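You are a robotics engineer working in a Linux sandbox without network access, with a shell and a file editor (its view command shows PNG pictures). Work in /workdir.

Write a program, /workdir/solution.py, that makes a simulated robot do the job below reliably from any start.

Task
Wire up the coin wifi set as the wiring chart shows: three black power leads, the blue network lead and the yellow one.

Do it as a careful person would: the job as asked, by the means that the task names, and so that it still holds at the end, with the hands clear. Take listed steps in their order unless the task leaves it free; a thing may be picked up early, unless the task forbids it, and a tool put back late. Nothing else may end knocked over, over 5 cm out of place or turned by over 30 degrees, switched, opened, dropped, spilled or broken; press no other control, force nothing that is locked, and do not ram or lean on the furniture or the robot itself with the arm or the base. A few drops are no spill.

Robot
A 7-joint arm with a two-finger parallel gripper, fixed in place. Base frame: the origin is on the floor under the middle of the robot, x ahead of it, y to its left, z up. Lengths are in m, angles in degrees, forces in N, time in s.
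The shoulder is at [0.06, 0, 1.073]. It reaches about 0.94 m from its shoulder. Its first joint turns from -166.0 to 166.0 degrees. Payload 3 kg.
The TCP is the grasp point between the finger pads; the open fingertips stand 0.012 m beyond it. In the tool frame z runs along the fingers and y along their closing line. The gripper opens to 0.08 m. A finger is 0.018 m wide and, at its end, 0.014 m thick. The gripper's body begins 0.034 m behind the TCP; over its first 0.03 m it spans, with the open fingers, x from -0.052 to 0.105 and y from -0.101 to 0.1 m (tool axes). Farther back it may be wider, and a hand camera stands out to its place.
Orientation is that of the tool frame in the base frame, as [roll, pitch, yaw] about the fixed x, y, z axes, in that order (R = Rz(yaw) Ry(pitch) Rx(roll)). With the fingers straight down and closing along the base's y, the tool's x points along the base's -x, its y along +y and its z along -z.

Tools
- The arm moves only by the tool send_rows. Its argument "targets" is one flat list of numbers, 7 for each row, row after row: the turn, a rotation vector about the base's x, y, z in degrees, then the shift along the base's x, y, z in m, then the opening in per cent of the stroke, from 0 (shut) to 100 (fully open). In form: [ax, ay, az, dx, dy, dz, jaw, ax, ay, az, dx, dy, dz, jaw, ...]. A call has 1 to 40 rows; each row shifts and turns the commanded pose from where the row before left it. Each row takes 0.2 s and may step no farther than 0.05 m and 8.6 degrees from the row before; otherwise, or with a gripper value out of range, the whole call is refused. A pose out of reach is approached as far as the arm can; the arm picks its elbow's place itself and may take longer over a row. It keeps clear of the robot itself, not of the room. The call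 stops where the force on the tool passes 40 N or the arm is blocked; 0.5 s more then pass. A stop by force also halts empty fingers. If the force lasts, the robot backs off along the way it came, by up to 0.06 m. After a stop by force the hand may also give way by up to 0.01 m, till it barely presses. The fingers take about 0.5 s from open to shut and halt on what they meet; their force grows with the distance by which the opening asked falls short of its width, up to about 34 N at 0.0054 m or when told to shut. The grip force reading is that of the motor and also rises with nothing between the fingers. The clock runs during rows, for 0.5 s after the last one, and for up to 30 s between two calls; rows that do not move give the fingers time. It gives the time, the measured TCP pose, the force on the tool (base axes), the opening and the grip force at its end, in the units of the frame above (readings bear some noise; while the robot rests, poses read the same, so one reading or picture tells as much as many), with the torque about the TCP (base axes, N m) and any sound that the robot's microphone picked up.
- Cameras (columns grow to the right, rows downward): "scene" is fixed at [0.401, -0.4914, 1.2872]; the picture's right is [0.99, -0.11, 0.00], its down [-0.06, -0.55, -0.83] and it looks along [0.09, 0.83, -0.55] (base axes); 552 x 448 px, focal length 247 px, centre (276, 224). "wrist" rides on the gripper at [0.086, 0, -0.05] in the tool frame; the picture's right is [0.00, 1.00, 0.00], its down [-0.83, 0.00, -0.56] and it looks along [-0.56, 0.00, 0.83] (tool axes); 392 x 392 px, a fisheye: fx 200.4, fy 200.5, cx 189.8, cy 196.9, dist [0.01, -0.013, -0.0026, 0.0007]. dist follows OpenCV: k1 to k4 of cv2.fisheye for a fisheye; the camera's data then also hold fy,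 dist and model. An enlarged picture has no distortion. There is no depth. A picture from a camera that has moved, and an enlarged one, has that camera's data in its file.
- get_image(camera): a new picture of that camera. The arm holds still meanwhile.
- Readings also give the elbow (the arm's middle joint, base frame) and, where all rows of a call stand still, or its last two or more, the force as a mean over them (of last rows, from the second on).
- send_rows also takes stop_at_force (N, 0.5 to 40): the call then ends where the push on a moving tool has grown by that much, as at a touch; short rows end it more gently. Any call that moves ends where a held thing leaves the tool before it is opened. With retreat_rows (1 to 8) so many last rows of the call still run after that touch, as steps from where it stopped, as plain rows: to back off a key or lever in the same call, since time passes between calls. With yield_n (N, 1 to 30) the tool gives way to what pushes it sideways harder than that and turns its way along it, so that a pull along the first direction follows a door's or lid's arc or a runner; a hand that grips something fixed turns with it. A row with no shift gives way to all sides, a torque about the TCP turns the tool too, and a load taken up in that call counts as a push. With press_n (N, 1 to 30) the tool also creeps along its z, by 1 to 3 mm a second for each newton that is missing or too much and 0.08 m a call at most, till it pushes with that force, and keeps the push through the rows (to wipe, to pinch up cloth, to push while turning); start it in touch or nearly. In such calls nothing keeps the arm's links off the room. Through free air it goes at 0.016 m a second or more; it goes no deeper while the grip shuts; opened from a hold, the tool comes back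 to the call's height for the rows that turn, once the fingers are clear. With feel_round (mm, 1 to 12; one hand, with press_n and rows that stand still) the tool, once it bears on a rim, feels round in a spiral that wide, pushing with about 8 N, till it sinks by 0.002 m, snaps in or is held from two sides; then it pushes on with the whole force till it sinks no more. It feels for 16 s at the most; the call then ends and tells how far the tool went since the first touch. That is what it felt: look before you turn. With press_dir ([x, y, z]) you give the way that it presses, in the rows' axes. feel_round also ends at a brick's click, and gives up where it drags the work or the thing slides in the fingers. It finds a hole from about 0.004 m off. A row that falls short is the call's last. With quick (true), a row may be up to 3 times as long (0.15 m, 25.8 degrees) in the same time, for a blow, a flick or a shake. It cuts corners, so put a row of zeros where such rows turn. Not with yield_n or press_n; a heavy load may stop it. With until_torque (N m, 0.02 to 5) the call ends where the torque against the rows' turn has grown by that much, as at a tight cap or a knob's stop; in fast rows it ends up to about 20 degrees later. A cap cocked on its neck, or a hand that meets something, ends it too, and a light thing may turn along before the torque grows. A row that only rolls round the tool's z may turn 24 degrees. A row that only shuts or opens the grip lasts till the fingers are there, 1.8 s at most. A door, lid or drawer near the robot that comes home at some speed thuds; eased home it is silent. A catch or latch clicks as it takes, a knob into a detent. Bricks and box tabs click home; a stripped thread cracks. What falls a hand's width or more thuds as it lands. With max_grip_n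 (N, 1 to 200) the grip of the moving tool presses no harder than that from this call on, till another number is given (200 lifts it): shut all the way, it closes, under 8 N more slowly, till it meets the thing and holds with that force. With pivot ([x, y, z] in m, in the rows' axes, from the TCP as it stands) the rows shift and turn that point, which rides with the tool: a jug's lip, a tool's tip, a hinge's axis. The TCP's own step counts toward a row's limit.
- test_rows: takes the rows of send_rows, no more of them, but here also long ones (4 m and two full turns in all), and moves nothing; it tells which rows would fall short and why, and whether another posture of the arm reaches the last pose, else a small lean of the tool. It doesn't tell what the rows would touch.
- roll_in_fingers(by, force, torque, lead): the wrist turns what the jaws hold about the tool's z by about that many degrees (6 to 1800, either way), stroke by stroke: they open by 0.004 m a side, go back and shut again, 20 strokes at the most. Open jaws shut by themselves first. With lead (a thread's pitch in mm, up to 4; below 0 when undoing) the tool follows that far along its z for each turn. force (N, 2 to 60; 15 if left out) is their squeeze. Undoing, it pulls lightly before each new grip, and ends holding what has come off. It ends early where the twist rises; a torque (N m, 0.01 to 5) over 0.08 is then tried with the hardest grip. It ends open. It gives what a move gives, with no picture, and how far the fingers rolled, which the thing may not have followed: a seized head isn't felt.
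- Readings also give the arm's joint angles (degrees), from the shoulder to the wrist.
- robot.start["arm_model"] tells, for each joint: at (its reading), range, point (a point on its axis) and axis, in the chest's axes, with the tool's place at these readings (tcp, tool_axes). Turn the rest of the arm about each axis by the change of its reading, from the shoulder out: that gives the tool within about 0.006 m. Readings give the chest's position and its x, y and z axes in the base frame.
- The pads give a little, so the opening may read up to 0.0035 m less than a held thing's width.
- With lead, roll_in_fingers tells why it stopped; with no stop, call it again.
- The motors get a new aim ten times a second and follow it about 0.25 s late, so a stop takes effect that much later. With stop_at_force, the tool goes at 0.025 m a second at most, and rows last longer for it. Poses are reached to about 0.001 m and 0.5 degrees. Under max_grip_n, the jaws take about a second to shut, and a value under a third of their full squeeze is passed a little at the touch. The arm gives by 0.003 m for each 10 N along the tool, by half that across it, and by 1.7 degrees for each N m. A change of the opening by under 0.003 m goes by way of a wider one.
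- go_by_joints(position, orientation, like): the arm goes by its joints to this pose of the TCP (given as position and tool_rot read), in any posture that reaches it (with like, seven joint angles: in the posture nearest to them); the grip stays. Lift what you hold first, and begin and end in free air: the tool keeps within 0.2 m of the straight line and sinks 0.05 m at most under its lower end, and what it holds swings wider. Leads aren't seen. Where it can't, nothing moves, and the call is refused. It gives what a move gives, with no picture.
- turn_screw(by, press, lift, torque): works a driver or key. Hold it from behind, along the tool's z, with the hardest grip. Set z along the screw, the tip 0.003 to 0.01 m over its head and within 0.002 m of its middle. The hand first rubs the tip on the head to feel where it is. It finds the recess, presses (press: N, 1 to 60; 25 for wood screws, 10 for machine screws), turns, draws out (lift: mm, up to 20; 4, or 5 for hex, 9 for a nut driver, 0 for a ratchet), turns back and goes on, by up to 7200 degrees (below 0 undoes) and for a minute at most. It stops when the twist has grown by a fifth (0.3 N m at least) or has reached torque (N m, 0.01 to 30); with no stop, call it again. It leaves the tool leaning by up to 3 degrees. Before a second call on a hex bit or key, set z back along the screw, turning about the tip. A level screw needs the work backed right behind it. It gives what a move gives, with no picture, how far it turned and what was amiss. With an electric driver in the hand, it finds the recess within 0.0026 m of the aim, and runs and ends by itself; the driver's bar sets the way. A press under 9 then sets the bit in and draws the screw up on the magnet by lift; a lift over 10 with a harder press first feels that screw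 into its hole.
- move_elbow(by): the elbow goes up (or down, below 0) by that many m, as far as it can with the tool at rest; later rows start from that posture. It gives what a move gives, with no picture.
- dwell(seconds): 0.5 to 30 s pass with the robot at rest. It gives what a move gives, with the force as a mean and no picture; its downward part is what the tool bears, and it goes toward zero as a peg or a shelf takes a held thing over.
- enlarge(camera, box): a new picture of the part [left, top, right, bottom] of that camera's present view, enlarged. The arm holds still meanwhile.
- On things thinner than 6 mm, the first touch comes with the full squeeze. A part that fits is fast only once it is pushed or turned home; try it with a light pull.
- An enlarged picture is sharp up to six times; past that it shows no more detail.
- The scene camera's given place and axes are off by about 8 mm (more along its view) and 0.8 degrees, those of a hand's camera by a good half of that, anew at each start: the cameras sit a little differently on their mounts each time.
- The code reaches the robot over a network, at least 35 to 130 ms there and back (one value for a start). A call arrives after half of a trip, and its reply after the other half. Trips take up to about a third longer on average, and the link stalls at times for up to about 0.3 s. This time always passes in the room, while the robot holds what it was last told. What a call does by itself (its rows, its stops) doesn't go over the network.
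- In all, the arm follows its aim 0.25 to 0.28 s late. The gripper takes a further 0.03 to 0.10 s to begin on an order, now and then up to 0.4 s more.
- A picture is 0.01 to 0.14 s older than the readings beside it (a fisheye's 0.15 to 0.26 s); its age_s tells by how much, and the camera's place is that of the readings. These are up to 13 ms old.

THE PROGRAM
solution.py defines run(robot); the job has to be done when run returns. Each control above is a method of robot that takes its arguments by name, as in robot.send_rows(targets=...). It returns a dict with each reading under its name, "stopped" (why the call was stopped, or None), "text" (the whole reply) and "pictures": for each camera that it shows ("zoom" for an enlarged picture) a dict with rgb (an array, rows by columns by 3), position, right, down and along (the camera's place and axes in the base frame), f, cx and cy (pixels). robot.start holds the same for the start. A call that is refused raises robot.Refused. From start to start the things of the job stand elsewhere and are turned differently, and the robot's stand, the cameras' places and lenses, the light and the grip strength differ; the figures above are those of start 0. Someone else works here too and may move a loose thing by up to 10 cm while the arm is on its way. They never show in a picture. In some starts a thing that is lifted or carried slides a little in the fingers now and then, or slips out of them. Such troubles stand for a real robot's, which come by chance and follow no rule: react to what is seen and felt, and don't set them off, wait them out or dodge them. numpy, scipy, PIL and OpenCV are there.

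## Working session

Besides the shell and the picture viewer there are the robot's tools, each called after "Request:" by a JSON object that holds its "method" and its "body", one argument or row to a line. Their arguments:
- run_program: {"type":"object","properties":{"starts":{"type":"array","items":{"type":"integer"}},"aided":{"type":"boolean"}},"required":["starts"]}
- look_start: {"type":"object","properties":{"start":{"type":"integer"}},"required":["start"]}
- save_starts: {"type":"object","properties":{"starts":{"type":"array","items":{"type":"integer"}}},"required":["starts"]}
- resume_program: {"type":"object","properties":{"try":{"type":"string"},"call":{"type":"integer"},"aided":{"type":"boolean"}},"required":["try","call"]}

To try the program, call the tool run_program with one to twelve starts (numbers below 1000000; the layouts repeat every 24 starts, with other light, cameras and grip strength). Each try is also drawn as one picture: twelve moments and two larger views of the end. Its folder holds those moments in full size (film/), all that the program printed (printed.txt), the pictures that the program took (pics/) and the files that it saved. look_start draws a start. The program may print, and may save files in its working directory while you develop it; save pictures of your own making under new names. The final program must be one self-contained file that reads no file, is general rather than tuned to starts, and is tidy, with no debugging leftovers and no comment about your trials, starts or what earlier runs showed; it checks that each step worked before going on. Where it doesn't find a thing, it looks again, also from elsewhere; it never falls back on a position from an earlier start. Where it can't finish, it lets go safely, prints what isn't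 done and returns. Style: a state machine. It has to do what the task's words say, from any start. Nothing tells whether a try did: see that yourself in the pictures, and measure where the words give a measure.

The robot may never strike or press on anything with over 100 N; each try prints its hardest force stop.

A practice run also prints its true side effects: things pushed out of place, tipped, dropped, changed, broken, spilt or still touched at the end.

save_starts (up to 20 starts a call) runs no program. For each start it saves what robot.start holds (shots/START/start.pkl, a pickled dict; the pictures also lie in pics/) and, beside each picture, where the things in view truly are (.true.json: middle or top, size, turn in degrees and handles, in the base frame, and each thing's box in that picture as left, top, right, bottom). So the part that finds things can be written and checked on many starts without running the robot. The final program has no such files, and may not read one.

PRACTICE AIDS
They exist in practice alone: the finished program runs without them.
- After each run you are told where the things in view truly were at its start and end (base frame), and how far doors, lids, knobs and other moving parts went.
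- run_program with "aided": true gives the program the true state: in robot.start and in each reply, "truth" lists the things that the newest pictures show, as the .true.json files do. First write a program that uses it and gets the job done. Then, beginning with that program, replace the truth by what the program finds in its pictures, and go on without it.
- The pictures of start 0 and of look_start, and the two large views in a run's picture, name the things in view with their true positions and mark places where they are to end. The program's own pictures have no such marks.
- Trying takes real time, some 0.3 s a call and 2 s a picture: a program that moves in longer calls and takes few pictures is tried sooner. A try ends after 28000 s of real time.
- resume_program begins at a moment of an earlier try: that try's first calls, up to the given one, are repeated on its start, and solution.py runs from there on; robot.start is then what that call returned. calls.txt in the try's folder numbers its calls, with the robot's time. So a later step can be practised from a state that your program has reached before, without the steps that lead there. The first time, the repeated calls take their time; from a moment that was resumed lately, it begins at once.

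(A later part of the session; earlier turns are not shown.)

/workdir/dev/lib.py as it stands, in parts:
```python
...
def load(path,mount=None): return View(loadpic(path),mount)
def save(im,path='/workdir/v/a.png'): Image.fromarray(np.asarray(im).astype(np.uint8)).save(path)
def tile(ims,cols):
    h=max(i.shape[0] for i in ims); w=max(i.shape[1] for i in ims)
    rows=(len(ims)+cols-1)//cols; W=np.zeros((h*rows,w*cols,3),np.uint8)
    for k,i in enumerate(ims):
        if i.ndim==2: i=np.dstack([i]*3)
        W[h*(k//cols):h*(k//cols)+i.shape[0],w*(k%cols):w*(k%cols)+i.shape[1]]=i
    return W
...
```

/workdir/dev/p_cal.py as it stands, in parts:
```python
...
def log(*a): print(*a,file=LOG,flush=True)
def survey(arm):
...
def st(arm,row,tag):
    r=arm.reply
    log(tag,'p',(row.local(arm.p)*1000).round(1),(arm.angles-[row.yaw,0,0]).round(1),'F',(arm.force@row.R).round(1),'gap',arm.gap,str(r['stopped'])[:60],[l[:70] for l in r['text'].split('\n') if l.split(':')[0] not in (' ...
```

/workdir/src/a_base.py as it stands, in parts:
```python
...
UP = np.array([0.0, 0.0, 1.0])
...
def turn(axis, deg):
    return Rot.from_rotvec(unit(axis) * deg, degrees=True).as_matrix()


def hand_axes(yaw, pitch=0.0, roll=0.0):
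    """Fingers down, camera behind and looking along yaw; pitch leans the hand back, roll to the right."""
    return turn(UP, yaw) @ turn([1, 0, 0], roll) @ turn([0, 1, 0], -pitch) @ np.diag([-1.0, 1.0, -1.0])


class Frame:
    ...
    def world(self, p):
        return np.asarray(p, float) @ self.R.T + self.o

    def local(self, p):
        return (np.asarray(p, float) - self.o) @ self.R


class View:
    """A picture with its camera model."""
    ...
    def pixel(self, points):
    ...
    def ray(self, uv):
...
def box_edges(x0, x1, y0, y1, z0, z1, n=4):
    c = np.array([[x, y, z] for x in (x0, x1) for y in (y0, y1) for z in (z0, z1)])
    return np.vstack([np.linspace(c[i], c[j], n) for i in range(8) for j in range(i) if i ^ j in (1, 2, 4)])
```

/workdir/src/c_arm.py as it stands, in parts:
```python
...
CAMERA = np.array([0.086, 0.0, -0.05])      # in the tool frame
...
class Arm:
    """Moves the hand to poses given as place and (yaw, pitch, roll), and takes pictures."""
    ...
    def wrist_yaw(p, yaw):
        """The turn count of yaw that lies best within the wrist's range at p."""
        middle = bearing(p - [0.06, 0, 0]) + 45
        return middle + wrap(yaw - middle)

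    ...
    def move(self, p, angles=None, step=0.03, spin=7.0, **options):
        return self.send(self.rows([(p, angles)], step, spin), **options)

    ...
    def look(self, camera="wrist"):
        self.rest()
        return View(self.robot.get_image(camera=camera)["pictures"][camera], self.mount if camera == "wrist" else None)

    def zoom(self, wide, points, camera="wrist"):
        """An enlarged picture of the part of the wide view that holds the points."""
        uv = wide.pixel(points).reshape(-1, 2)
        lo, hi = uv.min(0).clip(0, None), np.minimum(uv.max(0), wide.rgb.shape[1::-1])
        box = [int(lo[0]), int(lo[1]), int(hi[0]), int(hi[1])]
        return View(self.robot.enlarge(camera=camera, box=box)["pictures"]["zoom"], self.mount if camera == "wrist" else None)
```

```bash
cd /workdir && cat src/c_arm.py src/d_sockets.py dev/p_cal.py dev/lib.py dev/build.sh; ls dev
```

```text
# ---------------------------------------------------------------- the arm

CAMERA = np.array([0.086, 0.0, -0.05])      # in the tool frame
STROKE = 0.08


class Arm:
    """Moves the hand to poses given as place and (yaw, pitch, roll), and takes pictures."""

    def __init__(self, robot):
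        self.robot, self.mount, self.opening, self.heard = robot, np.zeros(6), STROKE, ""
        self.angles = np.zeros(3)
        self.note(robot.start)

    def note(self, reply):
        self.reply, self.gap, self.stopped = reply, reply["finger_gap"], reply["stopped"]
        self.p = np.array(reply["position"], float)
        self.R = Rot.from_euler("xyz", reply["tool_rot"], degrees=True).as_matrix()
        self.force = np.array(reply.get("mean force", reply["contact_force"]), float)
        self.heard += str(reply.get("heard", ""))
        yaw, roll, pitch = Rot.from_matrix(self.R @ np.diag([-1.0, 1.0, -1.0])).as_euler("ZXY", degrees=True)
        self.angles = np.array([self.angles[0] + wrap(yaw - self.angles[0]), -pitch, roll])

    @staticmethod
    def wrist_yaw(p, yaw):
        """The turn count of yaw that lies best within the wrist's range at p."""
        middle = bearing(p - [0.06, 0, 0]) + 45
        return middle + wrap(yaw - middle)

    def rows(self, stops, step=0.03, spin=7.0):
        """Rows that lead through the stops, each a place and its angles."""
        p, angles, out = self.p, self.angles, []
        for q, b in stops:
            b = angles if b is None else np.array(b, float)
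            n = int(np.ceil(max(np.linalg.norm(q - p) / step, np.linalg.norm(b - angles) / spin, 1)))
            axes = [hand_axes(*a) for a in np.linspace(angles, b, n + 1)]
            out += [np.r_[Rot.from_matrix(R1 @ R0.T).as_rotvec(degrees=True), (q - p) / n]
                    for R0, R1 in zip(axes, axes[1:])]
            p, angles = q, b
        return out

    def flat(self, rows):
        return [float(a) for row in rows for a in (*row, 100 * self.opening / STROKE)]

    def send(self, rows, **options):
        """Run rows; False if they were stopped."""
        for k in range(0, len(rows), 20):
            self.note(self.robot.send_rows(targets=self.flat(rows[k:k + 20]), **options))
            if self.stopped:
                return False
        return True

    def move(self, p, angles=None, step=0.03, spin=7.0, **options):
        return self.send(self.rows([(p, angles)], step, spin), **options)

    def settle(self, p, angles, tolerance=0.0005, **options):
        """Take out what is left of the error after a move."""
        for _ in range(4):
            if np.linalg.norm(p - self.p) < tolerance and abs(angles - self.angles).max() < 0.6:
                break
            if not self.move(p, angles, **options):
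                return False
        return True

    def grip(self, opening):
        self.opening = opening
        self.send([np.zeros(6)] * 2)

    def rest(self, seconds=0.5):
        self.note(self.robot.dwell(seconds=seconds))

    def look(self, camera="wrist"):
        self.rest()
        return View(self.robot.get_image(camera=camera)["pictures"][camera], self.mount if camera == "wrist" else None)

    def zoom(self, wide, points, camera="wrist"):
        """An enlarged picture of the part of the wide view that holds the points."""
        uv = wide.pixel(points).reshape(-1, 2)
        lo, hi = uv.min(0).clip(0, None), np.minimum(uv.max(0), wide.rgb.shape[1::-1])
        box = [int(lo[0]), int(lo[1]), int(hi[0]), int(hi[1])]
        return View(self.robot.enlarge(camera=camera, box=box)["pictures"]["zoom"], self.mount if camera == "wrist" else None)


# ---------------------------------------------------------------- sockets

# The set, left to right: each socket's kind and its place along the row.
SOCKETS = {
    "modem 9 V": ("power", 0.450), "modem LAN": ("net", 0.390),
    "hub 5 V": ("power", 0.275), "hub 24 V": ("power", 0.225), "hub 9 V": ("power", 0.175),
    "timer 5 V": ("power", 0.060), "timer NET IN": ("net", 0.0), "timer NET OUT": ("net", -0.060),
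    "aerial LAN": ("net", -0.177), "aerial 24 V": ("power", -0.233),
}
SOCKET_Z = 0.025
HOLE = {"power": (0.0033, 0.0033), "net": (0.0066, 0.0046)}      # half width and half height


def hole_outline(kind):
    """Points on a hole's edge with their outward normals, side by side in four equal groups."""
    a, b = HOLE[kind]
    if kind == "power":
        t = np.radians(np.arange(32) * 11.25 - 39.375)
        normals = np.c_[np.cos(t), np.sin(t)]
        return normals * a, normals
    normals = np.repeat([[1.0, 0], [0, 1], [-1, 0], [0, -1]], 8, axis=0)
    along = np.tile(np.linspace(-0.75, 0.75, 8), 4)[:, None] * normals[:, ::-1]
    return (normals + along) * [a, b], normals


def face_picture(view, row, centre, half, res):
    """Log brightness of the face plane round centre (row frame): columns run along y, rows along z."""
    ny, nz = int(half[0] / res), int(half[1] / res)
    y, z = np.meshgrid(np.arange(-ny, ny + 1) * res, np.arange(-nz, nz + 1) * res)
    light = view.rgb[..., :2].astype(np.float32) @ np.float32([0.7, 0.3])
    return view.sample(row.world(centre + np.stack([0 * y, y, z], -1)), light), np.array([ny, nz])


def hole_response(face, kind, res):
    """How well a dark hole with a lighter rim fits at each pixel, judged by its weakest side."""
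    g = cv2.GaussianBlur(np.log(face + 12), (0, 0), 0.0003 / res)
    gy, gz = (cv2.Sobel(g, cv2.CV_32F, *d, scale=0.000125 / res) for d in ((1, 0), (0, 1)))
    points, normals = hole_outline(kind)
    sides, r = [], int(0.008 / res)
    for side in np.arange(32).reshape(4, 8):
        slope = normals[side].mean(0)
        kernel = np.zeros((2 * r + 1, 2 * r + 1), np.float32)
        np.add.at(kernel, tuple(np.round(points[side] / res + r).astype(int).T[::-1]), 1 / 8)
        edge = cv2.filter2D(float(slope[0]) * gy + float(slope[1]) * gz, -1, kernel)
        sides.append(cv2.dilate(edge, np.ones((3, 3))))
    return 0.75 * np.min(sides, axis=0) + 0.25 * np.mean(sides, axis=0)


def centre_hole(view, row, centre, kind):
    """The hole's middle on the face plane from its edge, to a fraction of a pixel; None if no edge fits."""
    res = 0.0001
    face, mid = face_picture(view, row, centre, (0.010, 0.008), res)
    face = cv2.GaussianBlur(face, (0, 0), 1.5)
    points, normals = hole_outline(kind)
    t = np.arange(-14, 15) * res
    at = (points[:, None] + normals[:, None] * t[:, None]) / res + mid
    slope = np.gradient(ndimage.map_coordinates(face, [at[..., 1], at[..., 0]], order=1), axis=1)
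    weight = np.maximum(slope - 0.6 * slope.max(1, keepdims=True), 0) + 1e-9
    edge = (weight * t).sum(1) / weight.sum(1)
    A = np.c_[normals, normals ** 2]
    fit = least_squares(lambda q: (A @ q - edge) / 0.00015, np.zeros(4), loss="cauchy", x_scale=0.001)
    if np.mean(abs(fit.fun) < 2) < 0.75:
        return None
    return centre + np.r_[0, fit.x[:2]]


def find_sockets(view, row, expected, reach):
    """Pixels of the sockets of one device, each within reach of its expected place (row frame)."""
    res, maps = 0.0004, {}
    for name, centre in expected.items():
        face, mid = face_picture(view, row, centre, (reach + 0.012, reach + 0.010), res)
        maps[name] = hole_response(face, SOCKETS[name][0], res)
    total = sum(np.sqrt(cv2.dilate(m, np.ones((11, 11))).clip(0, 0.6)) for m in maps.values())
    y, z = np.meshgrid(np.arange(total.shape[1]) - mid[0], np.arange(total.shape[0]) - mid[1])
    total[np.maximum(abs(y), abs(z)) > reach / res] = 0
    best = np.unravel_index(cv2.GaussianBlur(total, (0, 0), 2).argmax(), total.shape)
    found = {}
    for name, m in maps.items():
        m = np.where(np.hypot(y - y[best], z - z[best]) < 0.005 / res, cv2.GaussianBlur(m, (0, 0), 1), 0)
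        k = np.unravel_index(m.argmax(), m.shape)
        centre = expected[name] + np.array([0, y[k], z[k]]) * res
        for _ in range(2):
            if centre is not None:
                centre = centre_hole(view, row, centre, SOCKETS[name][0])
        if m[k] > 0.06 and centre is not None:
            found[name] = view.pixel(row.world(centre))
    return found


def socket_place(name):
    return np.array([0.0, SOCKETS[name][1], SOCKET_Z])


def adjust(sightings, row):
    """Row frame and camera mount that best explain the sockets' pixels; also the misses in mm."""
    def misses(q):
        frame, out = Frame(row.o + q[6:9], row.yaw + np.degrees(q[9])), []
        for view, name, uv in sightings:
            p = frame.world(socket_place(name))
            out.append((view.remount(q).pixel(p) - uv) / view.f * np.linalg.norm(p - view.p) * 1000)
        return frame, np.ravel(out)

    def residuals(q):
        frame, miss = misses(q)
        return np.r_[miss / 0.2, q[:3] / 0.005, q[3:6] / 0.01, (frame.o[2] - TABLE_Z) / 0.005]

    q = least_squares(residuals, np.zeros(10), loss="soft_l1", x_scale=0.001).x
    frame, miss = misses(q)
    return frame, q[:6], np.linalg.norm(miss.reshape(-1, 2), axis=1)

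LOG=open('log.txt','w')
np.set_printoptions(precision=4,suppress=True,linewidth=170)
def log(*a): print(*a,file=LOG,flush=True)
def survey(arm):
    robot=arm.robot
    row,f=find_row([View(robot.start['pictures'][c]) for c in ('wrist','scene')])
    arm.move(np.r_[arm.p[:2],1.1])
    arm.move(row.world([-0.2,0.1,0.33]),(row.yaw,0,0))
    row,f=find_row([arm.look()])
    sight=[]
    for cam,yaw,pitch,roll,devs in (
        ((-0.20,0.33,0.17),0,15,0,('modem','hub')),
        ((-0.15,0.28,0.19),40,-15,0,('modem',)),
        ((-0.15,0.28,0.17),-45,0,10,('hub',)),
        ((-0.17,0.10,0.12),0,20,-15,('hub','timer')),
        ((-0.17,-0.06,0.22),30,-15,0,('timer',)),
        ((-0.17,-0.10,0.15),-25,10,15,('timer','aerial'))):
        a=(row.yaw+yaw,pitch,roll)
        arm.move(row.world(cam)-hand_axes(*a)@CAMERA,a)
        wide=arm.look()
        for dev in devs:
            ex={n:socket_place(n) for n in SOCKETS if n.startswith(dev)}
            v=arm.zoom(wide,row.world([p+[0,a,b] for p in ex.values() for a in (-.025,.025) for b in (-.02,.02)]))
            r=find_sockets(v,row,ex,0.025)
            sight+=[(v,n,uv) for n,uv in r.items()]
            log(dev,len(r),len(ex))
    pickle.dump(([(v.pic,n,uv) for v,n,uv in sight],row.o,row.yaw),open('sight.pkl','wb'))
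    row,arm.mount,miss=adjust(sight,row)
    log('ROW',row.o.tolist(),row.yaw,'MOUNT',arm.mount.tolist(),miss.round(2))
    return row
import pickle
def st(arm,row,tag):
    r=arm.reply
    log(tag,'p',(row.local(arm.p)*1000).round(1),(arm.angles-[row.yaw,0,0]).round(1),'F',(arm.force@row.R).round(1),'gap',arm.gap,str(r['stopped'])[:60],[l[:70] for l in r['text'].split('\n') if l.split(':')[0] not in ('clock','position','tool_rot','contact_force','ft_torque','finger_gap','grip_force','joint angles','elbow','chest position','chest axes','mean force') and not l.startswith(('joints allow','stopped'))])
import glob, json, os, pickle, sys, time
from PIL import Image
for _f in sorted(glob.glob('/workdir/src/*.py')):
    exec(compile(open(_f).read(), _f, 'exec'))
def loadpic(path):
    path=path.replace('.png','')
    d=json.load(open(path+'.json')); d['rgb']=np.array(Image.open(path+'.png').convert('RGB')); return d
def load(path,mount=None): return View(loadpic(path),mount)
def save(im,path='/workdir/v/a.png'): Image.fromarray(np.asarray(im).astype(np.uint8)).save(path)
def tile(ims,cols):
    h=max(i.shape[0] for i in ims); w=max(i.shape[1] for i in ims)
    rows=(len(ims)+cols-1)//cols; W=np.zeros((h*rows,w*cols,3),np.uint8)
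    for k,i in enumerate(ims):
        if i.ndim==2: i=np.dstack([i]*3)
        W[h*(k//cols):h*(k//cols)+i.shape[0],w*(k%cols):w*(k%cols)+i.shape[1]]=i
    return W
np.set_printoptions(precision=4,suppress=True,linewidth=170)
#!/bin/bash
cd /workdir; cat src/*.py "$@" > solution.py; python3 -m py_compile solution.py
build.sh
cam.py
lib.py
mont.py
p_cal.py
p_survey.py
p_x1.py
p_x2.py
p_x3.py
p_x4.py
rowq.json
t1.py
t2.py
t3.py
t4.py
t5.py
t6.py
t7.py
```

```bash
cd /workdir && cat dev/p_x4.py dev/t7.py dev/mont.py; cat runs/008_start8/printed.txt | head -20; ls runs/008_start8/pics | grep zoom.png | tr '\n' ' '
```

```text
def run(robot):
    arm=Arm(robot)
    row=survey(arm)
    def S(t):
        log(t,(row.local(arm.p)*1000).round(1),'F',(arm.force@row.R).round(1),arm.gap,str(arm.stopped)[:30],arm.heard); arm.heard=''
    def truth(near):
        T=[t for t in robot.get_image(camera='wrist')['truth'] if 'plug' in t['name']]
        return min(T,key=lambda t:np.linalg.norm(np.array(t['centre'])-near))
    def shots():
        w=arm.look(); arm.zoom(w,arm.p+box_edges(-.028,.028,-.01,.01,0.008,.012)@arm.R.T)
        t=truth(arm.p); log('   in hand',((np.array(t['centre'])-arm.p)@arm.R*1000).round(1),t['tilt'])
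    c=np.array([0.407,0.042,0.746])
    for depth,roll in ((.0095,0),(.0105,0),(.0115,0),(.0105,10),(.0115,13),(.0125,0)):
        arm.move(np.r_[arm.p[:2],.84]); arm.move(c+[0,0,.1],(0,0,0)); t=truth(c); c=np.array(t['centre']); c[2]=.746
        yaw=arm.wrist_yaw(c,t['yaw']+90); a=np.array([yaw,0,roll]); R=hand_axes(*a)
        g=c-.002*heading(yaw)-depth*R[:,2]
        arm.opening=.02
        arm.move(g-.08*R[:,2],a); arm.move(g-.012*R[:,2],a); arm.settle(g-.012*R[:,2],a)
        arm.move(g,a,step=0.001,stop_at_force=3); log(depth,roll,t); S('down'); 
        if not arm.stopped: arm.settle(g,a,0.0003); S('settled')
        arm.grip(0); S('shut')
        if arm.gap<.005: arm.grip(.02); continue
        shots()
        arm.move(arm.p-.04*R[:,2]); shots()
        a=np.array([row.yaw,0,0]); s=socket_place('hub 9 V')+[0,0,depth-.0005]
        arm.move(row.world(s+[-.08,0,.02]),a)
        q=row.world(s+[-.032,0,0]); arm.move(q,a); arm.settle(q,a); S('pre'); shots()
        if arm.gap<.005: arm.grip(.02); continue
        arm.move(arm.p+row.R[:,0]*.024,step=0.0015,stop_at_force=16); S('in'); shots()
        arm.move(arm.p-row.R[:,0]*.04,step=.004); S('out'); shots()
        c=row.world([-.17,.13,.006]); 
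        arm.move(c+[0,0,.04],(-60,0,0)); arm.move(c+[0,0,depth+.001],step=.002,stop_at_force=3); arm.grip(.022); S('put')
exec(open('/workdir/dev/lib.py').read())
ims=[]
for s in (8,0,1,4,7,22):
    w,P,o,yaw,m=pickle.load(open(f'runs/007_start{s}/scan.pkl','rb'))
    row=Frame(o,yaw); V=[View(p,m) for p in P]
    if s==8: print([round(v.f) for v in V])
    res=.0014
    y,x=np.meshgrid(.68-np.arange(800)*res,.04-np.arange(340)*res)
    G=row.world(np.stack([x,y,0*x+.004],-1))
    best=np.full(x.shape,-1e9); im=np.zeros(x.shape+(3,),np.uint8)
    for v in V:
        uv=v.pixel(G); d=np.minimum(uv.min(-1),(392-uv).min(-1))/v.f
        k=d>best; best[k]=d[k]; im[k]=v.sample(G)[k]
    ims.append(im)
A=tile(ims,2)
w,P,o,yaw,m=pickle.load(open(f'runs/007_start8/scan.pkl','rb')); row=Frame([.6101,-.0643,.74],0)
B=[(0,.09,.355,.485,0,.055),(0,.08,.145,.305,0,.055),(0,.17,-.095,.095,0,.055),(.06,.17,-.095,.095,.055,.27),(0,.09,-.265,-.145,0,.055),(.035,.075,-.235,-.175,.09,.27)]
ims=[]
for f in ('runs/003_start8/pics/000_wrist','runs/003_start8/pics/006_wrist','runs/004_start8/pics/'+sorted(os.listdir('runs/004_start8/pics'))[0][:0]+'000_wrist'):
    pass
fs=sorted(glob.glob('runs/007_start8/pics/*wrist.png'))
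for f in (fs[1],fs[3],fs[7]):
    v=load(f,m); im=cv2.resize(v.rgb,(533,533),interpolation=cv2.INTER_CUBIC)
    for b in B:
        for l in box_edges(*b,n=12).reshape(12,12,3): cv2.polylines(im,[(v.pixel(row.world(l))*533/392*8-4).astype(np.int32)],False,(255,0,0),1,cv2.LINE_AA,3)
    ims.append(im)
Bm=tile(ims,3)
save(np.vstack([A[:,:1599],Bm]))
import sys
from PIL import Image, ImageDraw
def mont(files,out,cols=3,size=520):
    rows=(len(files)+cols-1)//cols
    W=Image.new('RGB',(size*cols,size*rows))
    for i,f in enumerate(files):
        im=Image.open(f).convert('RGB'); s=size/max(im.size)
        im=im.resize((int(im.size[0]*s),int(im.size[1]*s)),Image.LANCZOS)
        ImageDraw.Draw(im).text((3,3),'/'.join(f.split('/')[-3:]),fill=(255,0,0))
        W.paste(im,(size*(i%cols),size*(i//cols)))
    W.save(out)
if __name__=='__main__':
    mont(sys.argv[4:],sys.argv[1],int(sys.argv[2]),int(sys.argv[3]))
010_zoom.png 011_zoom.png 015_zoom.png 020_zoom.png 024_zoom.png 025_zoom.png 030_zoom.png 034_zoom.png 035_zoom.png 057_zoom.png 062_zoom.png 071_zoom.png 077_zoom.png 083_zoom.png 106_zoom.png 111_zoom.png 120_zoom.png 126_zoom.png 131_zoom.png 157_zoom.png 162_zoom.png 173_zoom.png 179_zoom.png 184_zoom.png 204_zoom.png 210_zoom.png 218_zoom.png 224_zoom.png 229_zoom.png 246_zoom.png 251_zoom.png 262_zoom.png 267_zoom.png 272_zoom.png 296_zoom.png 301_zoom.png 311_zoom.png 316_zoom.png 321_zoom.png 
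```

View /workdir/runs/008_start8/film.png

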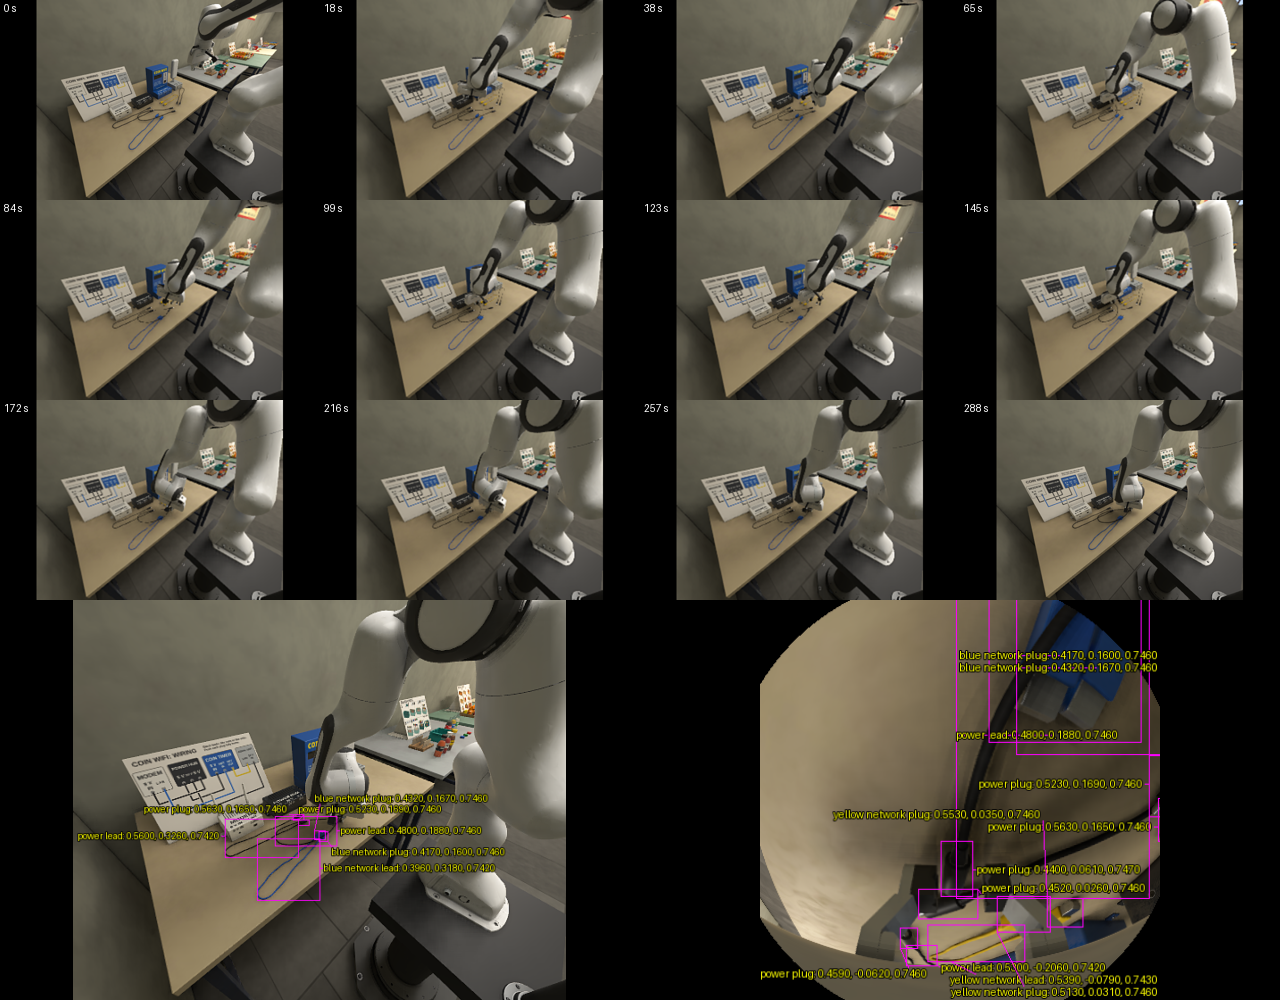

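```bash
cd /workdir && python3 dev/mont.py v/a.png 5 320 $(for n in 057 062 071 077 083 106 111 120 126 131 204 210 218 224 229; do echo runs/008_start8/pics/${n}_zoom.png; done)
```

```text
(no output)
```

View /workdir/v/a.png

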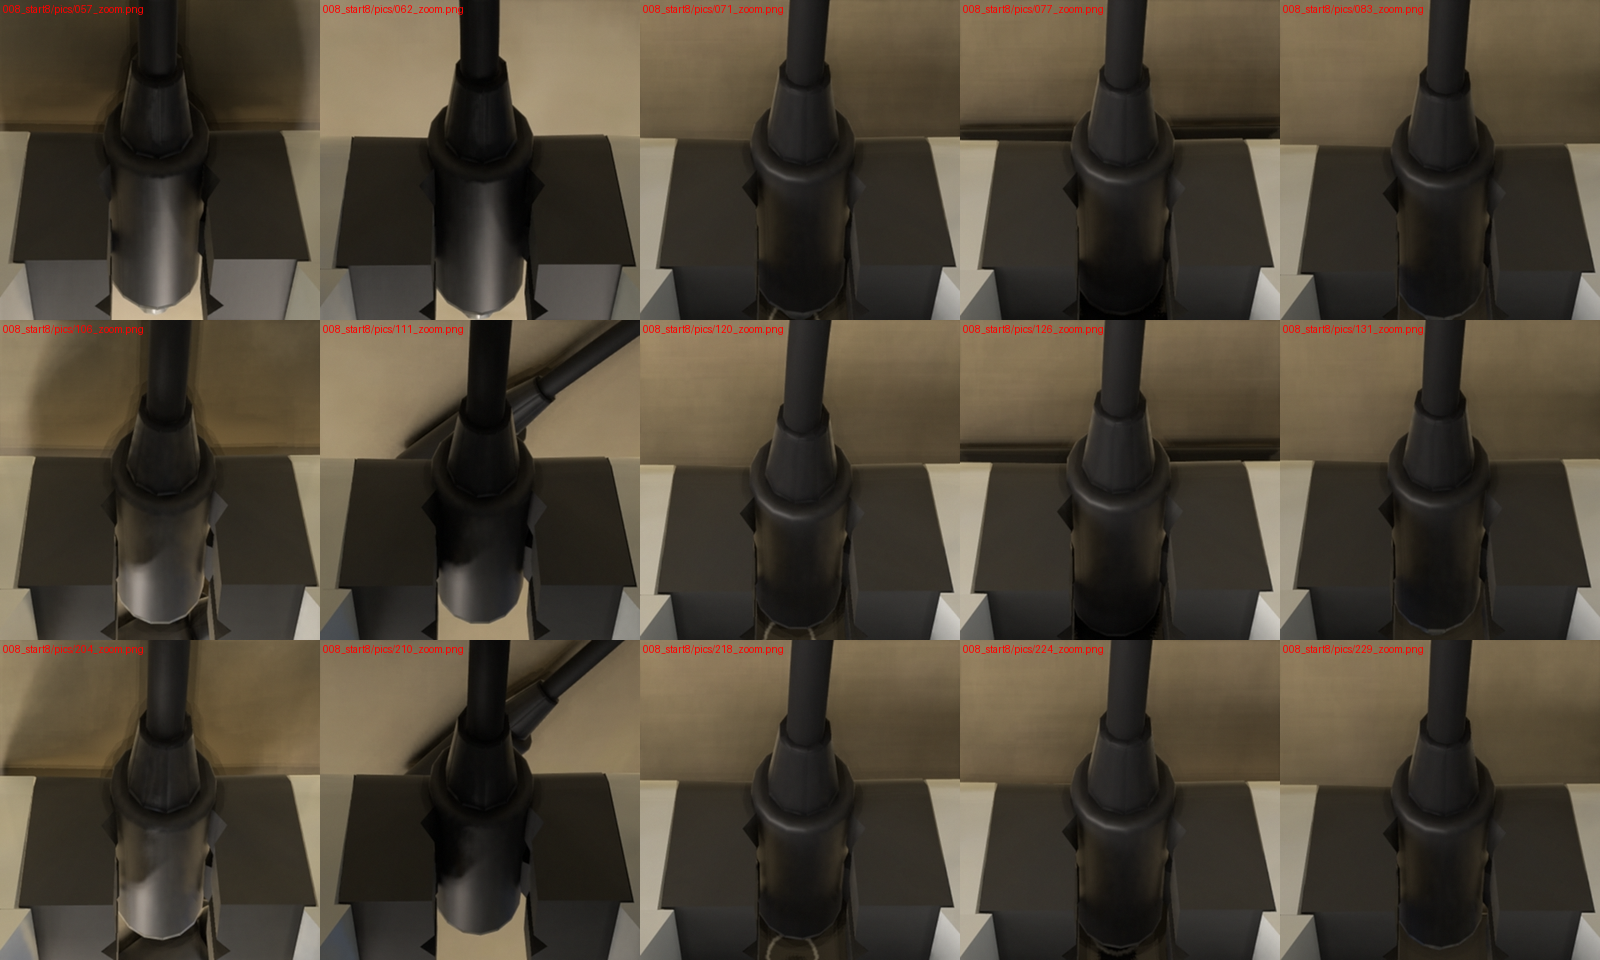

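```bash
cd /workdir && python3 - <<'E'
import json,glob
for f in sorted(glob.glob('shots/8/pics/*.true.json'))[:2]:
    d=json.load(open(f)); print(f,type(d))
    for t in (d if isinstance(d,list) else d.get('things',d)): print('  ',{k:v for k,v in t.items() if k not in('box',)})
E
cat dev/p_x3.py | head -40; ls runs/007_start8; cat runs/008_start8/calls.txt | sed -n '50,75p' | cut -c1-200
```

```text
shots/8/pics/000_scene.true.json <class 'dict'>
   {'name': 'power lead', 'centre': [0.56, 0.326, 0.742], 'corners': [[0.588, 0.449, 0.742], [0.558, 0.45, 0.742], [0.526, 0.19, 0.746], [0.565, 0.186, 0.746]], 'top_z': 0.746}
   {'name': 'power plug', 'centre': [0.523, 0.169, 0.746], 'size': [0.012, 0.012, 0.046], 'yaw': 174.0, 'tilt': 90, 'foot_top_z': [0.74, 0.752]}
   {'name': 'power plug', 'centre': [0.563, 0.165, 0.746], 'size': [0.012, 0.012, 0.046], 'yaw': 174.0, 'tilt': 90, 'foot_top_z': [0.74, 0.752]}
   {'name': 'power lead', 'centre': [0.53, -0.206, 0.742], 'corners': [[0.606, -0.304, 0.742], [0.47, -0.081, 0.746], [0.447, -0.092, 0.746], [0.585, -0.321, 0.742]], 'top_z': 0.746}
   {'name': 'power plug', 'centre': [0.436, -0.074, 0.746], 'size': [0.012, 0.012, 0.046], 'yaw': 30.0, 'tilt': 90, 'foot_top_z': [0.74, 0.752]}
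   {'name': 'power plug', 'centre': [0.459, -0.062, 0.746], 'size': [0.012, 0.012, 0.046], 'yaw': 29.0, 'tilt': 90, 'foot_top_z': [0.74, 0.752]}
   {'name': 'power lead', 'centre': [0.488, 0.179, 0.745], 'corners': [[0.556, 0.267, 0.744], [0.505, 0.289, 0.745], [0.415, 0.062, 0.746], [0.453, 0.047, 0.746]], 'top_z': 0.75}
   {'name': 'power plug', 'centre': [0.407, 0.042, 0.746], 'size': [0.012, 0.012, 0.046], 'yaw': 158.0, 'tilt': 90, 'foot_top_z': [0.74, 0.752]}
   {'name': 'power plug', 'centre': [0.445, 0.027, 0.746], 'size': [0.012, 0.012, 0.046], 'yaw': 158.0, 'tilt': 90, 'foot_top_z': [0.74, 0.752]}
   {'name': 'blue network lead', 'centre': [0.399, 0.317, 0.742], 'corners': [[0.451, 0.192, 0.746], [0.381, 0.439, 0.742], [0.357, 0.434, 0.742], [0.412, 0.182, 0.746]], 'top_z': 0.746}
   {'name': 'blue network plug', 'centre': [0.418, 0.16, 0.746], 'size': [0.015, 0.012, 0.05], 'yaw': -166.0, 'tilt': 90, 'foot_top_z': [0.74, 0.752]}
   {'name': 'blue network plug', 'centre': [0.457, 0.17, 0.746], 'size': [0.015, 0.012, 0.05], 'yaw': -166.0, 'tilt': 90, 'foot_top_z': [0.74, 0.752]}
   {'name': 'yellow network lead', 'centre': [0.539, -0.079, 0.743], 'corners': [[0.557, -0.154, 0.742], [0.554, 0.012, 0.746], [0.515, 0.008, 0.746], [0.526, -0.154, 0.742]], 'top_z': 0.746}
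   {'name': 'yellow network plug', 'centre': [0.513, 0.031, 0.746], 'size': [0.015, 0.012, 0.05], 'yaw': 4.0, 'tilt': 90, 'foot_top_z': [0.74, 0.752]}
   {'name': 'yellow network plug', 'centre': [0.553, 0.035, 0.746], 'size': [0.015, 0.012, 0.05], 'yaw': 4.0, 'tilt': 90, 'foot_top_z': [0.74, 0.752]}
shots/8/pics/000_wrist.true.json <class 'dict'>
   {'name': 'power lead', 'centre': [0.56, 0.326, 0.742], 'corners': [[0.588, 0.449, 0.742], [0.558, 0.45, 0.742], [0.526, 0.19, 0.746], [0.565, 0.186, 0.746]], 'top_z': 0.746}
   {'name': 'power plug', 'centre': [0.523, 0.169, 0.746], 'size': [0.012, 0.012, 0.046], 'yaw': 174.0, 'tilt': 90, 'foot_top_z': [0.74, 0.752]}
   {'name': 'power plug', 'centre': [0.563, 0.165, 0.746], 'size': [0.012, 0.012, 0.046], 'yaw': 174.0, 'tilt': 90, 'foot_top_z': [0.74, 0.752]}
   {'name': 'power lead', 'centre': [0.53, -0.206, 0.742], 'corners': [[0.606, -0.304, 0.742], [0.47, -0.081, 0.746], [0.447, -0.092, 0.746], [0.585, -0.321, 0.742]], 'top_z': 0.746}
   {'name': 'power plug', 'centre': [0.436, -0.074, 0.746], 'size': [0.012, 0.012, 0.046], 'yaw': 30.0, 'tilt': 90, 'foot_top_z': [0.74, 0.752]}
   {'name': 'power plug', 'centre': [0.459, -0.062, 0.746], 'size': [0.012, 0.012, 0.046], 'yaw': 29.0, 'tilt': 90, 'foot_top_z': [0.74, 0.752]}
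   {'name': 'power lead', 'centre': [0.488, 0.179, 0.745], 'corners': [[0.556, 0.267, 0.744], [0.505, 0.289, 0.745], [0.415, 0.062, 0.746], [0.453, 0.047, 0.746]], 'top_z': 0.75}
   {'name': 'power plug', 'centre': [0.407, 0.042, 0.746], 'size': [0.012, 0.012, 0.046], 'yaw': 158.0, 'tilt': 90, 'foot_top_z': [0.74, 0.752]}
   {'name': 'power plug', 'centre': [0.445, 0.027, 0.746], 'size': [0.012, 0.012, 0.046], 'yaw': 158.0, 'tilt': 90, 'foot_top_z': [0.74, 0.752]}
   {'name': 'blue network lead', 'centre': [0.399, 0.317, 0.742], 'corners': [[0.451, 0.192, 0.746], [0.381, 0.439, 0.742], [0.357, 0.434, 0.742], [0.412, 0.182, 0.746]], 'top_z': 0.746}
   {'name': 'blue network plug', 'centre': [0.418, 0.16, 0.746], 'size': [0.015, 0.012, 0.05], 'yaw': -166.0, 'tilt': 90, 'foot_top_z': [0.74, 0.752]}
   {'name': 'blue network plug', 'centre': [0.457, 0.17, 0.746], 'size': [0.015, 0.012, 0.05], 'yaw': -166.0, 'tilt': 90, 'foot_top_z': [0.74, 0.752]}
   {'name': 'yellow network lead', 'centre': [0.539, -0.079, 0.743], 'corners': [[0.557, -0.154, 0.742], [0.554, 0.012, 0.746], [0.515, 0.008, 0.746], [0.526, -0.154, 0.742]], 'top_z': 0.746}
   {'name': 'yellow network plug', 'centre': [0.513, 0.031, 0.746], 'size': [0.015, 0.012, 0.05], 'yaw': 4.0, 'tilt': 90, 'foot_top_z': [0.74, 0.752]}
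   {'name': 'yellow network plug', 'centre': [0.553, 0.035, 0.746], 'size': [0.015, 0.012, 0.05], 'yaw': 4.0, 'tilt': 90, 'foot_top_z': [0.74, 0.752]}

def run(robot):
    arm=Arm(robot)
    row=survey(arm)
    S=lambda t: st(arm,row,t)
    a=(row.yaw,-20,0)
    arm.move(row.world([-.2,.1,.3]),a)
    arm.move(row.world([-.18,.12,.42])-hand_axes(*a)@CAMERA,a)
    w=arm.look(); V=[]
    for y in np.arange(-.42,.6,.27):
        for x in (-.42,-.2):
            V.append(arm.zoom(w,row.world(box_edges(x,x+.22,y,y+.27,0,0))))
    pickle.dump((w.pic,[v.pic for v in V],row.o,row.yaw,arm.mount),open('scan.pkl','wb'))
    arm.move(row.world([-.15,.3,.3]),(row.yaw,25,0)); w=arm.look()
    arm.zoom(w,row.world(box_edges(.15,.25,.15,.6,0,.3)))
    T=[t for t in robot.start['truth'] if t['name']=='power plug']
    t=max(T,key=lambda t:row.local(t['centre'])[0]); c=np.array(t['centre'])
    if abs(c[0]-.563)+abs(c[1]-.165)>.002: return
    yaw=arm.wrist_yaw(c,t['yaw']+90)
    for roll,depth in ((10,.0105),):
        a=np.array([yaw,0,roll]); R=hand_axes(*a)
        g=c-.002*heading(yaw)-depth*R[:,2]
        arm.opening=.02
        arm.move(g-.1*R[:,2],a); arm.move(g-.02*R[:,2],a); arm.settle(g-.02*R[:,2],a); S('above'); log(arm.reply['joint angles'])
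        arm.move(g,a,step=0.001,stop_at_force=3); S('down'); log(row.local(g))
        arm.grip(0); S('shut')
        def shots():
            w=arm.look(); arm.zoom(w,arm.p+box_edges(-.03,.03,-.012,.012,0.005,.016)@arm.R.T)
            T=[t for t in robot.get_image(camera='wrist')['truth'] if 'plug' in t['name']]
            t=min(T,key=lambda t:np.linalg.norm(np.array(t['centre'])-arm.p)); log((np.array(t['centre'])-arm.p)@arm.R,t['tilt'])
        shots()
        arm.move(arm.p-.04*R[:,2]); S('lift'); shots()
        a=np.array([row.yaw,0,0]); s=socket_place('hub 9 V')+[0,0,depth-.001]
        arm.move(row.world(s+[-.08,0,.03]),a); S('over'); shots()
        q=row.world(s+[-.032,0,0]); arm.move(q,a); arm.settle(q,a); S('pre'); shots()
        arm.move(arm.p+row.R[:,0]*.020,step=0.001,stop_at_force=18); S('in'); shots()
        arm.send([np.zeros(6)]*10,press_n=18,feel_round=4,press_dir=row.R[:,0].tolist()); S('feel'); shots(); log(arm.reply['text'])
        log({k:v for k,v in arm.reply.items() if k not in ('text','truth','pictures')})
calls.txt
film
film.png
log.txt
pics
printed.txt
scan.pkl
sight.pkl
solution.py
50 50.8 s get_image
51 51.8 s send_rows
52 52.9 s dwell
53 52.9 s get_image
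54 53.0 s enlarge
55 53.1 s get_image
56 57.2 s send_rows
57 58.2 s send_rows
58 59.0 s send_rows
59 59.7 s send_rows
60 60.8 s dwell
61 60.9 s get_image
62 60.9 s enlarge
63 61.0 s get_image
64 64.9 s send_rows
65 66.0 s dwell
66 66.0 s get_image
67 66.1 s enlarge
68 66.1 s get_image
69 68.9 s send_rows
70 70.0 s dwell
71 70.0 s get_image
72 70.1 s enlarge
73 70.2 s get_image
74 72.5 s send_rows
75 76.1 s send_rows
```

```bash
cd /workdir && python3 - <<'E'
s=open('src/c_arm.py').read()
old=s[s.index('    def zoom(self'):]
new='''    def zoom(self, wide, points):
        """An enlarged picture of the smallest square of the wide wrist view that holds the points."""
        def window(rays):
            q = rays.reshape(-1, 3) @ wide.R
            q = q[:, :2] / np.maximum(q[:, 2:], 0.2)
            return np.r_[(q.min(0) + q.max(0)) / 2, np.ptp(q, axis=0).max()]

        corners = np.array([[-1, -1], [1, -1], [-1, 1], [1, 1]])
        wanted, uv = window(points - wide.p), wide.pixel(points).reshape(-1, 2)
        q = least_squares(lambda q: window(wide.ray(q[:2] + q[2] * corners)) - wanted, np.r_[uv.mean(0), 15]).x
        box = np.round(q[:2] + max(q[2], 10) * corners[[0, 3]]).clip(0, wide.rgb.shape[1::-1])
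        return View(self.robot.enlarge(camera="wrist", box=box.astype(int).ravel().tolist())["pictures"]["zoom"], self.mount)
'''
open('src/c_arm.py','w').write(s.replace(old,new))
E
cat > dev/p_x5.py <<'E'

def run(robot):
    arm=Arm(robot)
    row=survey(arm)
    S=lambda t: st(arm,row,t)
    log(arm.reply['joint angles'])
    a=(row.yaw,-28,0)
    arm.move(row.world([-.2,.1,.25]),(row.yaw,-10,0))
    arm.move(row.world([-.15,.12,.45])-hand_axes(*a)@CAMERA,a); S('scan'); log(arm.reply['joint angles'])
    w=arm.look(); V=[]
    T=robot.get_image(camera='wrist')['truth']
    for y in .13+.216*np.arange(-2,3):
        for x in (-.225,-.08):
            V.append(arm.zoom(w,row.world(box_edges(x-.11,x+.11,y-.116,y+.116,0,0))))
    log([round(v.f) for v in V])
    pickle.dump((w.pic,[v.pic for v in V],row.o,row.yaw,arm.mount,T),open('scan.pkl','wb'))
    arm.move(row.world([-.2,.1,.2]),(row.yaw,0,0))
    H=[]
    P=[t for t in T if 'plug' in t['name']]
    for t in [P[k] for k in (0,3,4,6,9) if k<len(P)]:
        c=np.array(t['centre']); yaw=arm.wrist_yaw(c,t['yaw']+90)
        if row.local(c)[0]>-.08: yaw=row.yaw
        q=row.local(arm.p); q[0]=min(q[0],-.1); arm.move(row.world(q))
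        q=row.local(c+[0,0,.09]); q[0]=min(q[0],-.1)
        arm.move(row.world(q),(yaw,0,0))
        w=arm.look(); v=arm.zoom(w,c+box_edges(-.05,.05,-.05,.05,0,0)@turn(UP,yaw).T)
        H.append((w.pic,v.pic,t)); log(arm.reply['joint angles'],arm.stopped)
    pickle.dump(H,open('hover.pkl','wb'))
E
dev/build.sh dev/p_cal.py dev/p_x5.py
```

```text
(no output)
```

Request:
{"method": "run_program", "body": {
  "starts": [24,34,46,27],
  "aided": true
}}

```text
start 24: the program ran to its end; ended at 77 s after 74 calls; force stops 0; side effects: none; picture: runs/009_start24/film.png
truly, at the start (base frame, m): power lead middle [0.35, 0.571, 0.742]; power plug middle [0.443, 0.447, 0.746], turned -149.0 degrees; power plug middle [0.477, 0.467, 0.746], turned -149.0 degrees; power lead middle [0.536, 0.285, 0.744]; power plug middle [0.385, 0.346, 0.746], turned 63.0 degrees; power plug middle [0.406, 0.38, 0.746], turned 58.0 degrees; power lead middle [0.151, 0.391, 0.68]; power plug middle [0.28, 0.343, 0.746], turned 73.0 degrees; power plug middle [0.273, 0.386, 0.746], turned 86.0 degrees; blue network lead middle [0.248, 0.555, 0.742]; blue network plug middle [0.344, 0.429, 0.746], turned -136.0 degrees; blue network plug middle [0.372, 0.457, 0.746], turned -136.0 degrees; yellow network lead middle [0.555, 0.286, 0.744]; yellow network plug middle [0.481, 0.381, 0.746], turned 29.0 degrees; yellow network plug middle [0.534, 0.394, 0.746], turned 28.0 degrees
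truly, at the end (base frame, m): power lead middle [0.35, 0.571, 0.742]; power plug middle [0.443, 0.447, 0.746], turned -149.0 degrees; power plug middle [0.477, 0.467, 0.746], turned -149.0 degrees; power lead middle [0.536, 0.285, 0.744]; power plug middle [0.385, 0.346, 0.746], turned 63.0 degrees; power plug middle [0.406, 0.38, 0.746], turned 58.0 degrees; power lead middle [0.151, 0.391, 0.68]; power plug middle [0.28, 0.343, 0.746], turned 73.0 degrees; power plug middle [0.273, 0.386, 0.746], turned 86.0 degrees; blue network lead middle [0.248, 0.555, 0.742]; blue network plug middle [0.344, 0.429, 0.746], turned -136.0 degrees; blue network plug middle [0.372, 0.457, 0.746], turned -136.0 degrees; yellow network lead middle [0.555, 0.286, 0.744]; yellow network plug middle [0.481, 0.381, 0.746], turned 29.0 degrees; yellow network plug middle [0.534, 0.394, 0.746], turned 28.0 degrees

start 34: the program ran to its end; ended at 68 s after 73 calls; force stops 0; side effects: none; picture: runs/009_start34/film.png
truly, at the start (base frame, m): power lead middle [0.261, 0.566, 0.743]; power lead middle [0.426, 0.288, 0.744]; power plug middle [0.293, 0.38, 0.746], turned 47.0 degrees; power plug middle [0.321, 0.412, 0.746], turned 50.0 degrees; power lead middle [0.114, 0.374, 0.697]; power plug middle [0.243, 0.301, 0.746], turned 69.0 degrees; power plug middle [0.247, 0.34, 0.746], turned 75.0 degrees; blue network lead middle [0.136, 0.614, 0.743]; blue network plug middle [0.219, 0.477, 0.746], turned -142.0 degrees; blue network plug middle [0.246, 0.503, 0.746], turned -137.0 degrees; yellow network lead middle [0.479, 0.273, 0.744]; yellow network plug middle [0.422, 0.378, 0.746], turned 13.0 degrees; yellow network plug middle [0.468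, 0.38, 0.746], turned 29.0 degrees
truly, at the end (base frame, m): power lead middle [0.261, 0.566, 0.743]; power plug middle [0.388, 0.467, 0.746], turned -121.0 degrees; power plug middle [0.41, 0.5, 0.746], turned -121.0 degrees; power lead middle [0.426, 0.288, 0.744]; power plug middle [0.293, 0.38, 0.746], turned 47.0 degrees; power plug middle [0.321, 0.412, 0.746], turned 50.0 degrees; power lead middle [0.114, 0.374, 0.697]; power plug middle [0.243, 0.301, 0.746], turned 69.0 degrees; power plug middle [0.247, 0.34, 0.746], turned 75.0 degrees; blue network lead middle [0.136, 0.614, 0.743]; blue network plug middle [0.219, 0.477, 0.746], turned -142.0 degrees; blue network plug middle [0.246, 0.503, 0.746], turned -137.0 degrees; yellow network lead middle [0.479, 0.273, 0.744]; yellow network plug middle [0.422, 0.378, 0.746], turned 13.0 degrees; yellow network plug middle [0.468, 0.38, 0.746], turned 29.0 degrees

start 46: the program ran to its end; ended at 73 s after 74 calls; force stops 0; side effects: none; picture: runs/009_start46/film.png
truly, at the start (base frame, m): power lead middle [0.559, 0.489, 0.742]; power plug middle [0.529, 0.341, 0.746], turned 158.0 degrees; power plug middle [0.566, 0.326, 0.746], turned 158.0 degrees; power lead middle [0.487, 0.011, 0.743]; power plug middle [0.386, 0.137, 0.746], turned 20.0 degrees; power plug middle [0.426, 0.158, 0.746], turned 41.0 degrees; power lead middle [0.333, 0.455, 0.742]; power plug middle [0.344, 0.293, 0.746], turned -168.0 degrees; power plug middle [0.383, 0.301, 0.746], turned -168.0 degrees; blue network lead middle [0.495, 0.359, 0.742]; blue network plug middle [0.536, 0.215, 0.746], turned -173.0 degrees; blue network plug middle [0.576, 0.22, 0.746], turned -173.0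 degrees; yellow network lead middle [0.469, 0.12, 0.743]; yellow network plug middle [0.442, 0.231, 0.746], turned 3.0 degrees; yellow network plug middle [0.482, 0.232, 0.746], turned 2.0 degrees
truly, at the end (base frame, m): power lead middle [0.559, 0.489, 0.742]; power plug middle [0.529, 0.341, 0.746], turned 158.0 degrees; power plug middle [0.566, 0.326, 0.746], turned 158.0 degrees; power lead middle [0.487, 0.011, 0.743]; power plug middle [0.386, 0.137, 0.746], turned 20.0 degrees; power plug middle [0.426, 0.158, 0.746], turned 41.0 degrees; power lead middle [0.333, 0.455, 0.742]; power plug middle [0.344, 0.293, 0.746], turned -168.0 degrees; power plug middle [0.383, 0.301, 0.746], turned -168.0 degrees; blue network lead middle [0.495, 0.359, 0.742]; blue network plug middle [0.536, 0.215, 0.746], turned -173.0 degrees; blue network plug middle [0.576, 0.22, 0.746], turned -173.0 degrees; yellow network lead middle [0.469, 0.12, 0.743]; yellow network plug middle [0.442, 0.231, 0.746], turned 3.0 degrees; yellow network plug middle [0.482, 0.232, 0.746], turned 2.0 degrees; wiring chart middle [0.89, 0.342, 0.873], turned -88.0 degrees

start 27: the program ran to its end; ended at 75 s after 75 calls; force stops 0; side effects: none; picture: runs/009_start27/film.png
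truly, at the start (base frame, m): power lead middle [0.117, 0.664, 0.742]; power plug middle [0.205, 0.538, 0.746], turned -153.0 degrees; power plug middle [0.241, 0.556, 0.746], turned -153.0 degrees; power lead middle [0.332, 0.312, 0.742]; power plug middle [0.237, 0.444, 0.746], turned 29.0 degrees; power plug middle [0.272, 0.463, 0.746], turned 29.0 degrees; power lead middle [0.007, 0.494, 0.742]; power plug middle [0.113, 0.371, 0.746], turned -132.0 degrees; power plug middle [0.14, 0.401, 0.746], turned -132.0 degrees; blue network lead middle [-0.012, 0.63, 0.742]; blue network plug middle [0.102, 0.52, 0.746], turned -127.0 degrees; blue network plug middle [0.126, 0.552, 0.746], turned -127.0 degrees; yellow network lead middle [0.459, 0.331, 0.743]; yellow network plug middle [0.353, 0.373, 0.746], turned 58.0 degrees; yellow network plug middle [0.374, 0.407, 0.746], turned 58.0 degrees
truly, at the end (base frame, m): power lead middle [0.117, 0.664, 0.742]; power plug middle [0.205, 0.538, 0.746], turned -153.0 degrees; power plug middle [0.241, 0.556, 0.746], turned -153.0 degrees; power lead middle [0.332, 0.312, 0.742]; power plug middle [0.237, 0.444, 0.746], turned 29.0 degrees; power plug middle [0.272, 0.463, 0.746], turned 29.0 degrees; power lead middle [0.007, 0.494, 0.742]; power plug middle [0.14, 0.401, 0.746], turned -132.0 degrees; blue network lead middle [-0.012, 0.63, 0.742]; blue network plug middle [0.102, 0.52, 0.746], turned -127.0 degrees; blue network plug middle [0.126, 0.552, 0.746], turned -127.0 degrees; yellow network lead middle [0.459, 0.331, 0.743]; yellow network plug middle [0.353, 0.373, 0.746], turned 58.0 degrees; yellow network plug middle [0.374, 0.407, 0.746], turned 58.0 degrees
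```

```bash
cd /workdir; cut -c1-200 runs/009_start24/log.txt | tail -10; tail -9 runs/009_start46/log.txt | cut -c1-150; cat > dev/t8.py <<'E'
exec(open('/workdir/dev/lib.py').read())
w,P,o,yaw,m,T=pickle.load(open(f'runs/009_start{sys.argv[1]}/scan.pkl','rb'))
save(tile([P[k]['rgb'] for k in (9,7,5,3,1,8,6,4,2,0)][::1],5)[::1])
E
python3 dev/t8.py 24
```

```text
ROW [0.5841397789471339, 0.4205454901123412, 0.7406187994265414] 45.01040182463282 MOUNT [-0.002236999045986083, -0.0035187219560284563, 0.0034367730773387983, 0.0009260974653632611, -0.00054985140223
[25.6, 29.2, -0.6, 114.7, 31.1, 28.3, -20.8]
scan p [-97.8 119.9 365.1] [  0.  -28.    0.3] F [-0.4 -0.2 -0.4] gap 0.0799 None []
[47.2, 22.7, 2.1, 79.9, 1.6, 105.3, 4.3]
[666, 688, 702, 719, 717, 739, 710, 729, 670, 695]
[57.6, 25.2, -7.7, 122.8, 5.9, 32.3, 104.6] None
[14.2, 21.9, 31.1, 133.4, -22.4, 29.8, -84.9] None
[11.6, 8.6, 42.3, 154.2, -17.2, 20.4, -93.4] None
[51.5, 18.3, 4.7, 134.6, -3.6, 27.6, 105.1] None
[21.8, 26.3, 17.0, 122.3, -13.6, 33.5, 3.7] None
[-2.1, 10.6, 0.3, 146.0, 49.3, 12.8, -23.3]
scan p [-98.1 119.7 365.4] [ -0.2 -27.9   0.4] F [-0.1 -0.3  0. ] gap 0.0801 None []
[12.1, 6.2, 8.4, 103.4, 9.0, 96.5, 19.6]
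[671, 696, 704, 723, 723, 750, 703, 735, 677, 703]
[10.1, 27.1, 26.1, 123.4, -21.3, 33.9, -196.6] None
[12.2, 5.1, 10.5, 156.3, -2.4, 18.7, -106.1] None
[72.0, 6.5, -24.3, 154.7, 7.7, 19.7, 118.7] None
[41.0, 17.1, -14.4, 137.5, 9.5, 26.4, 18.8] None
[28.7, 14.5, 0.1, 141.1, 0.0, 24.4, -63.2] None
```

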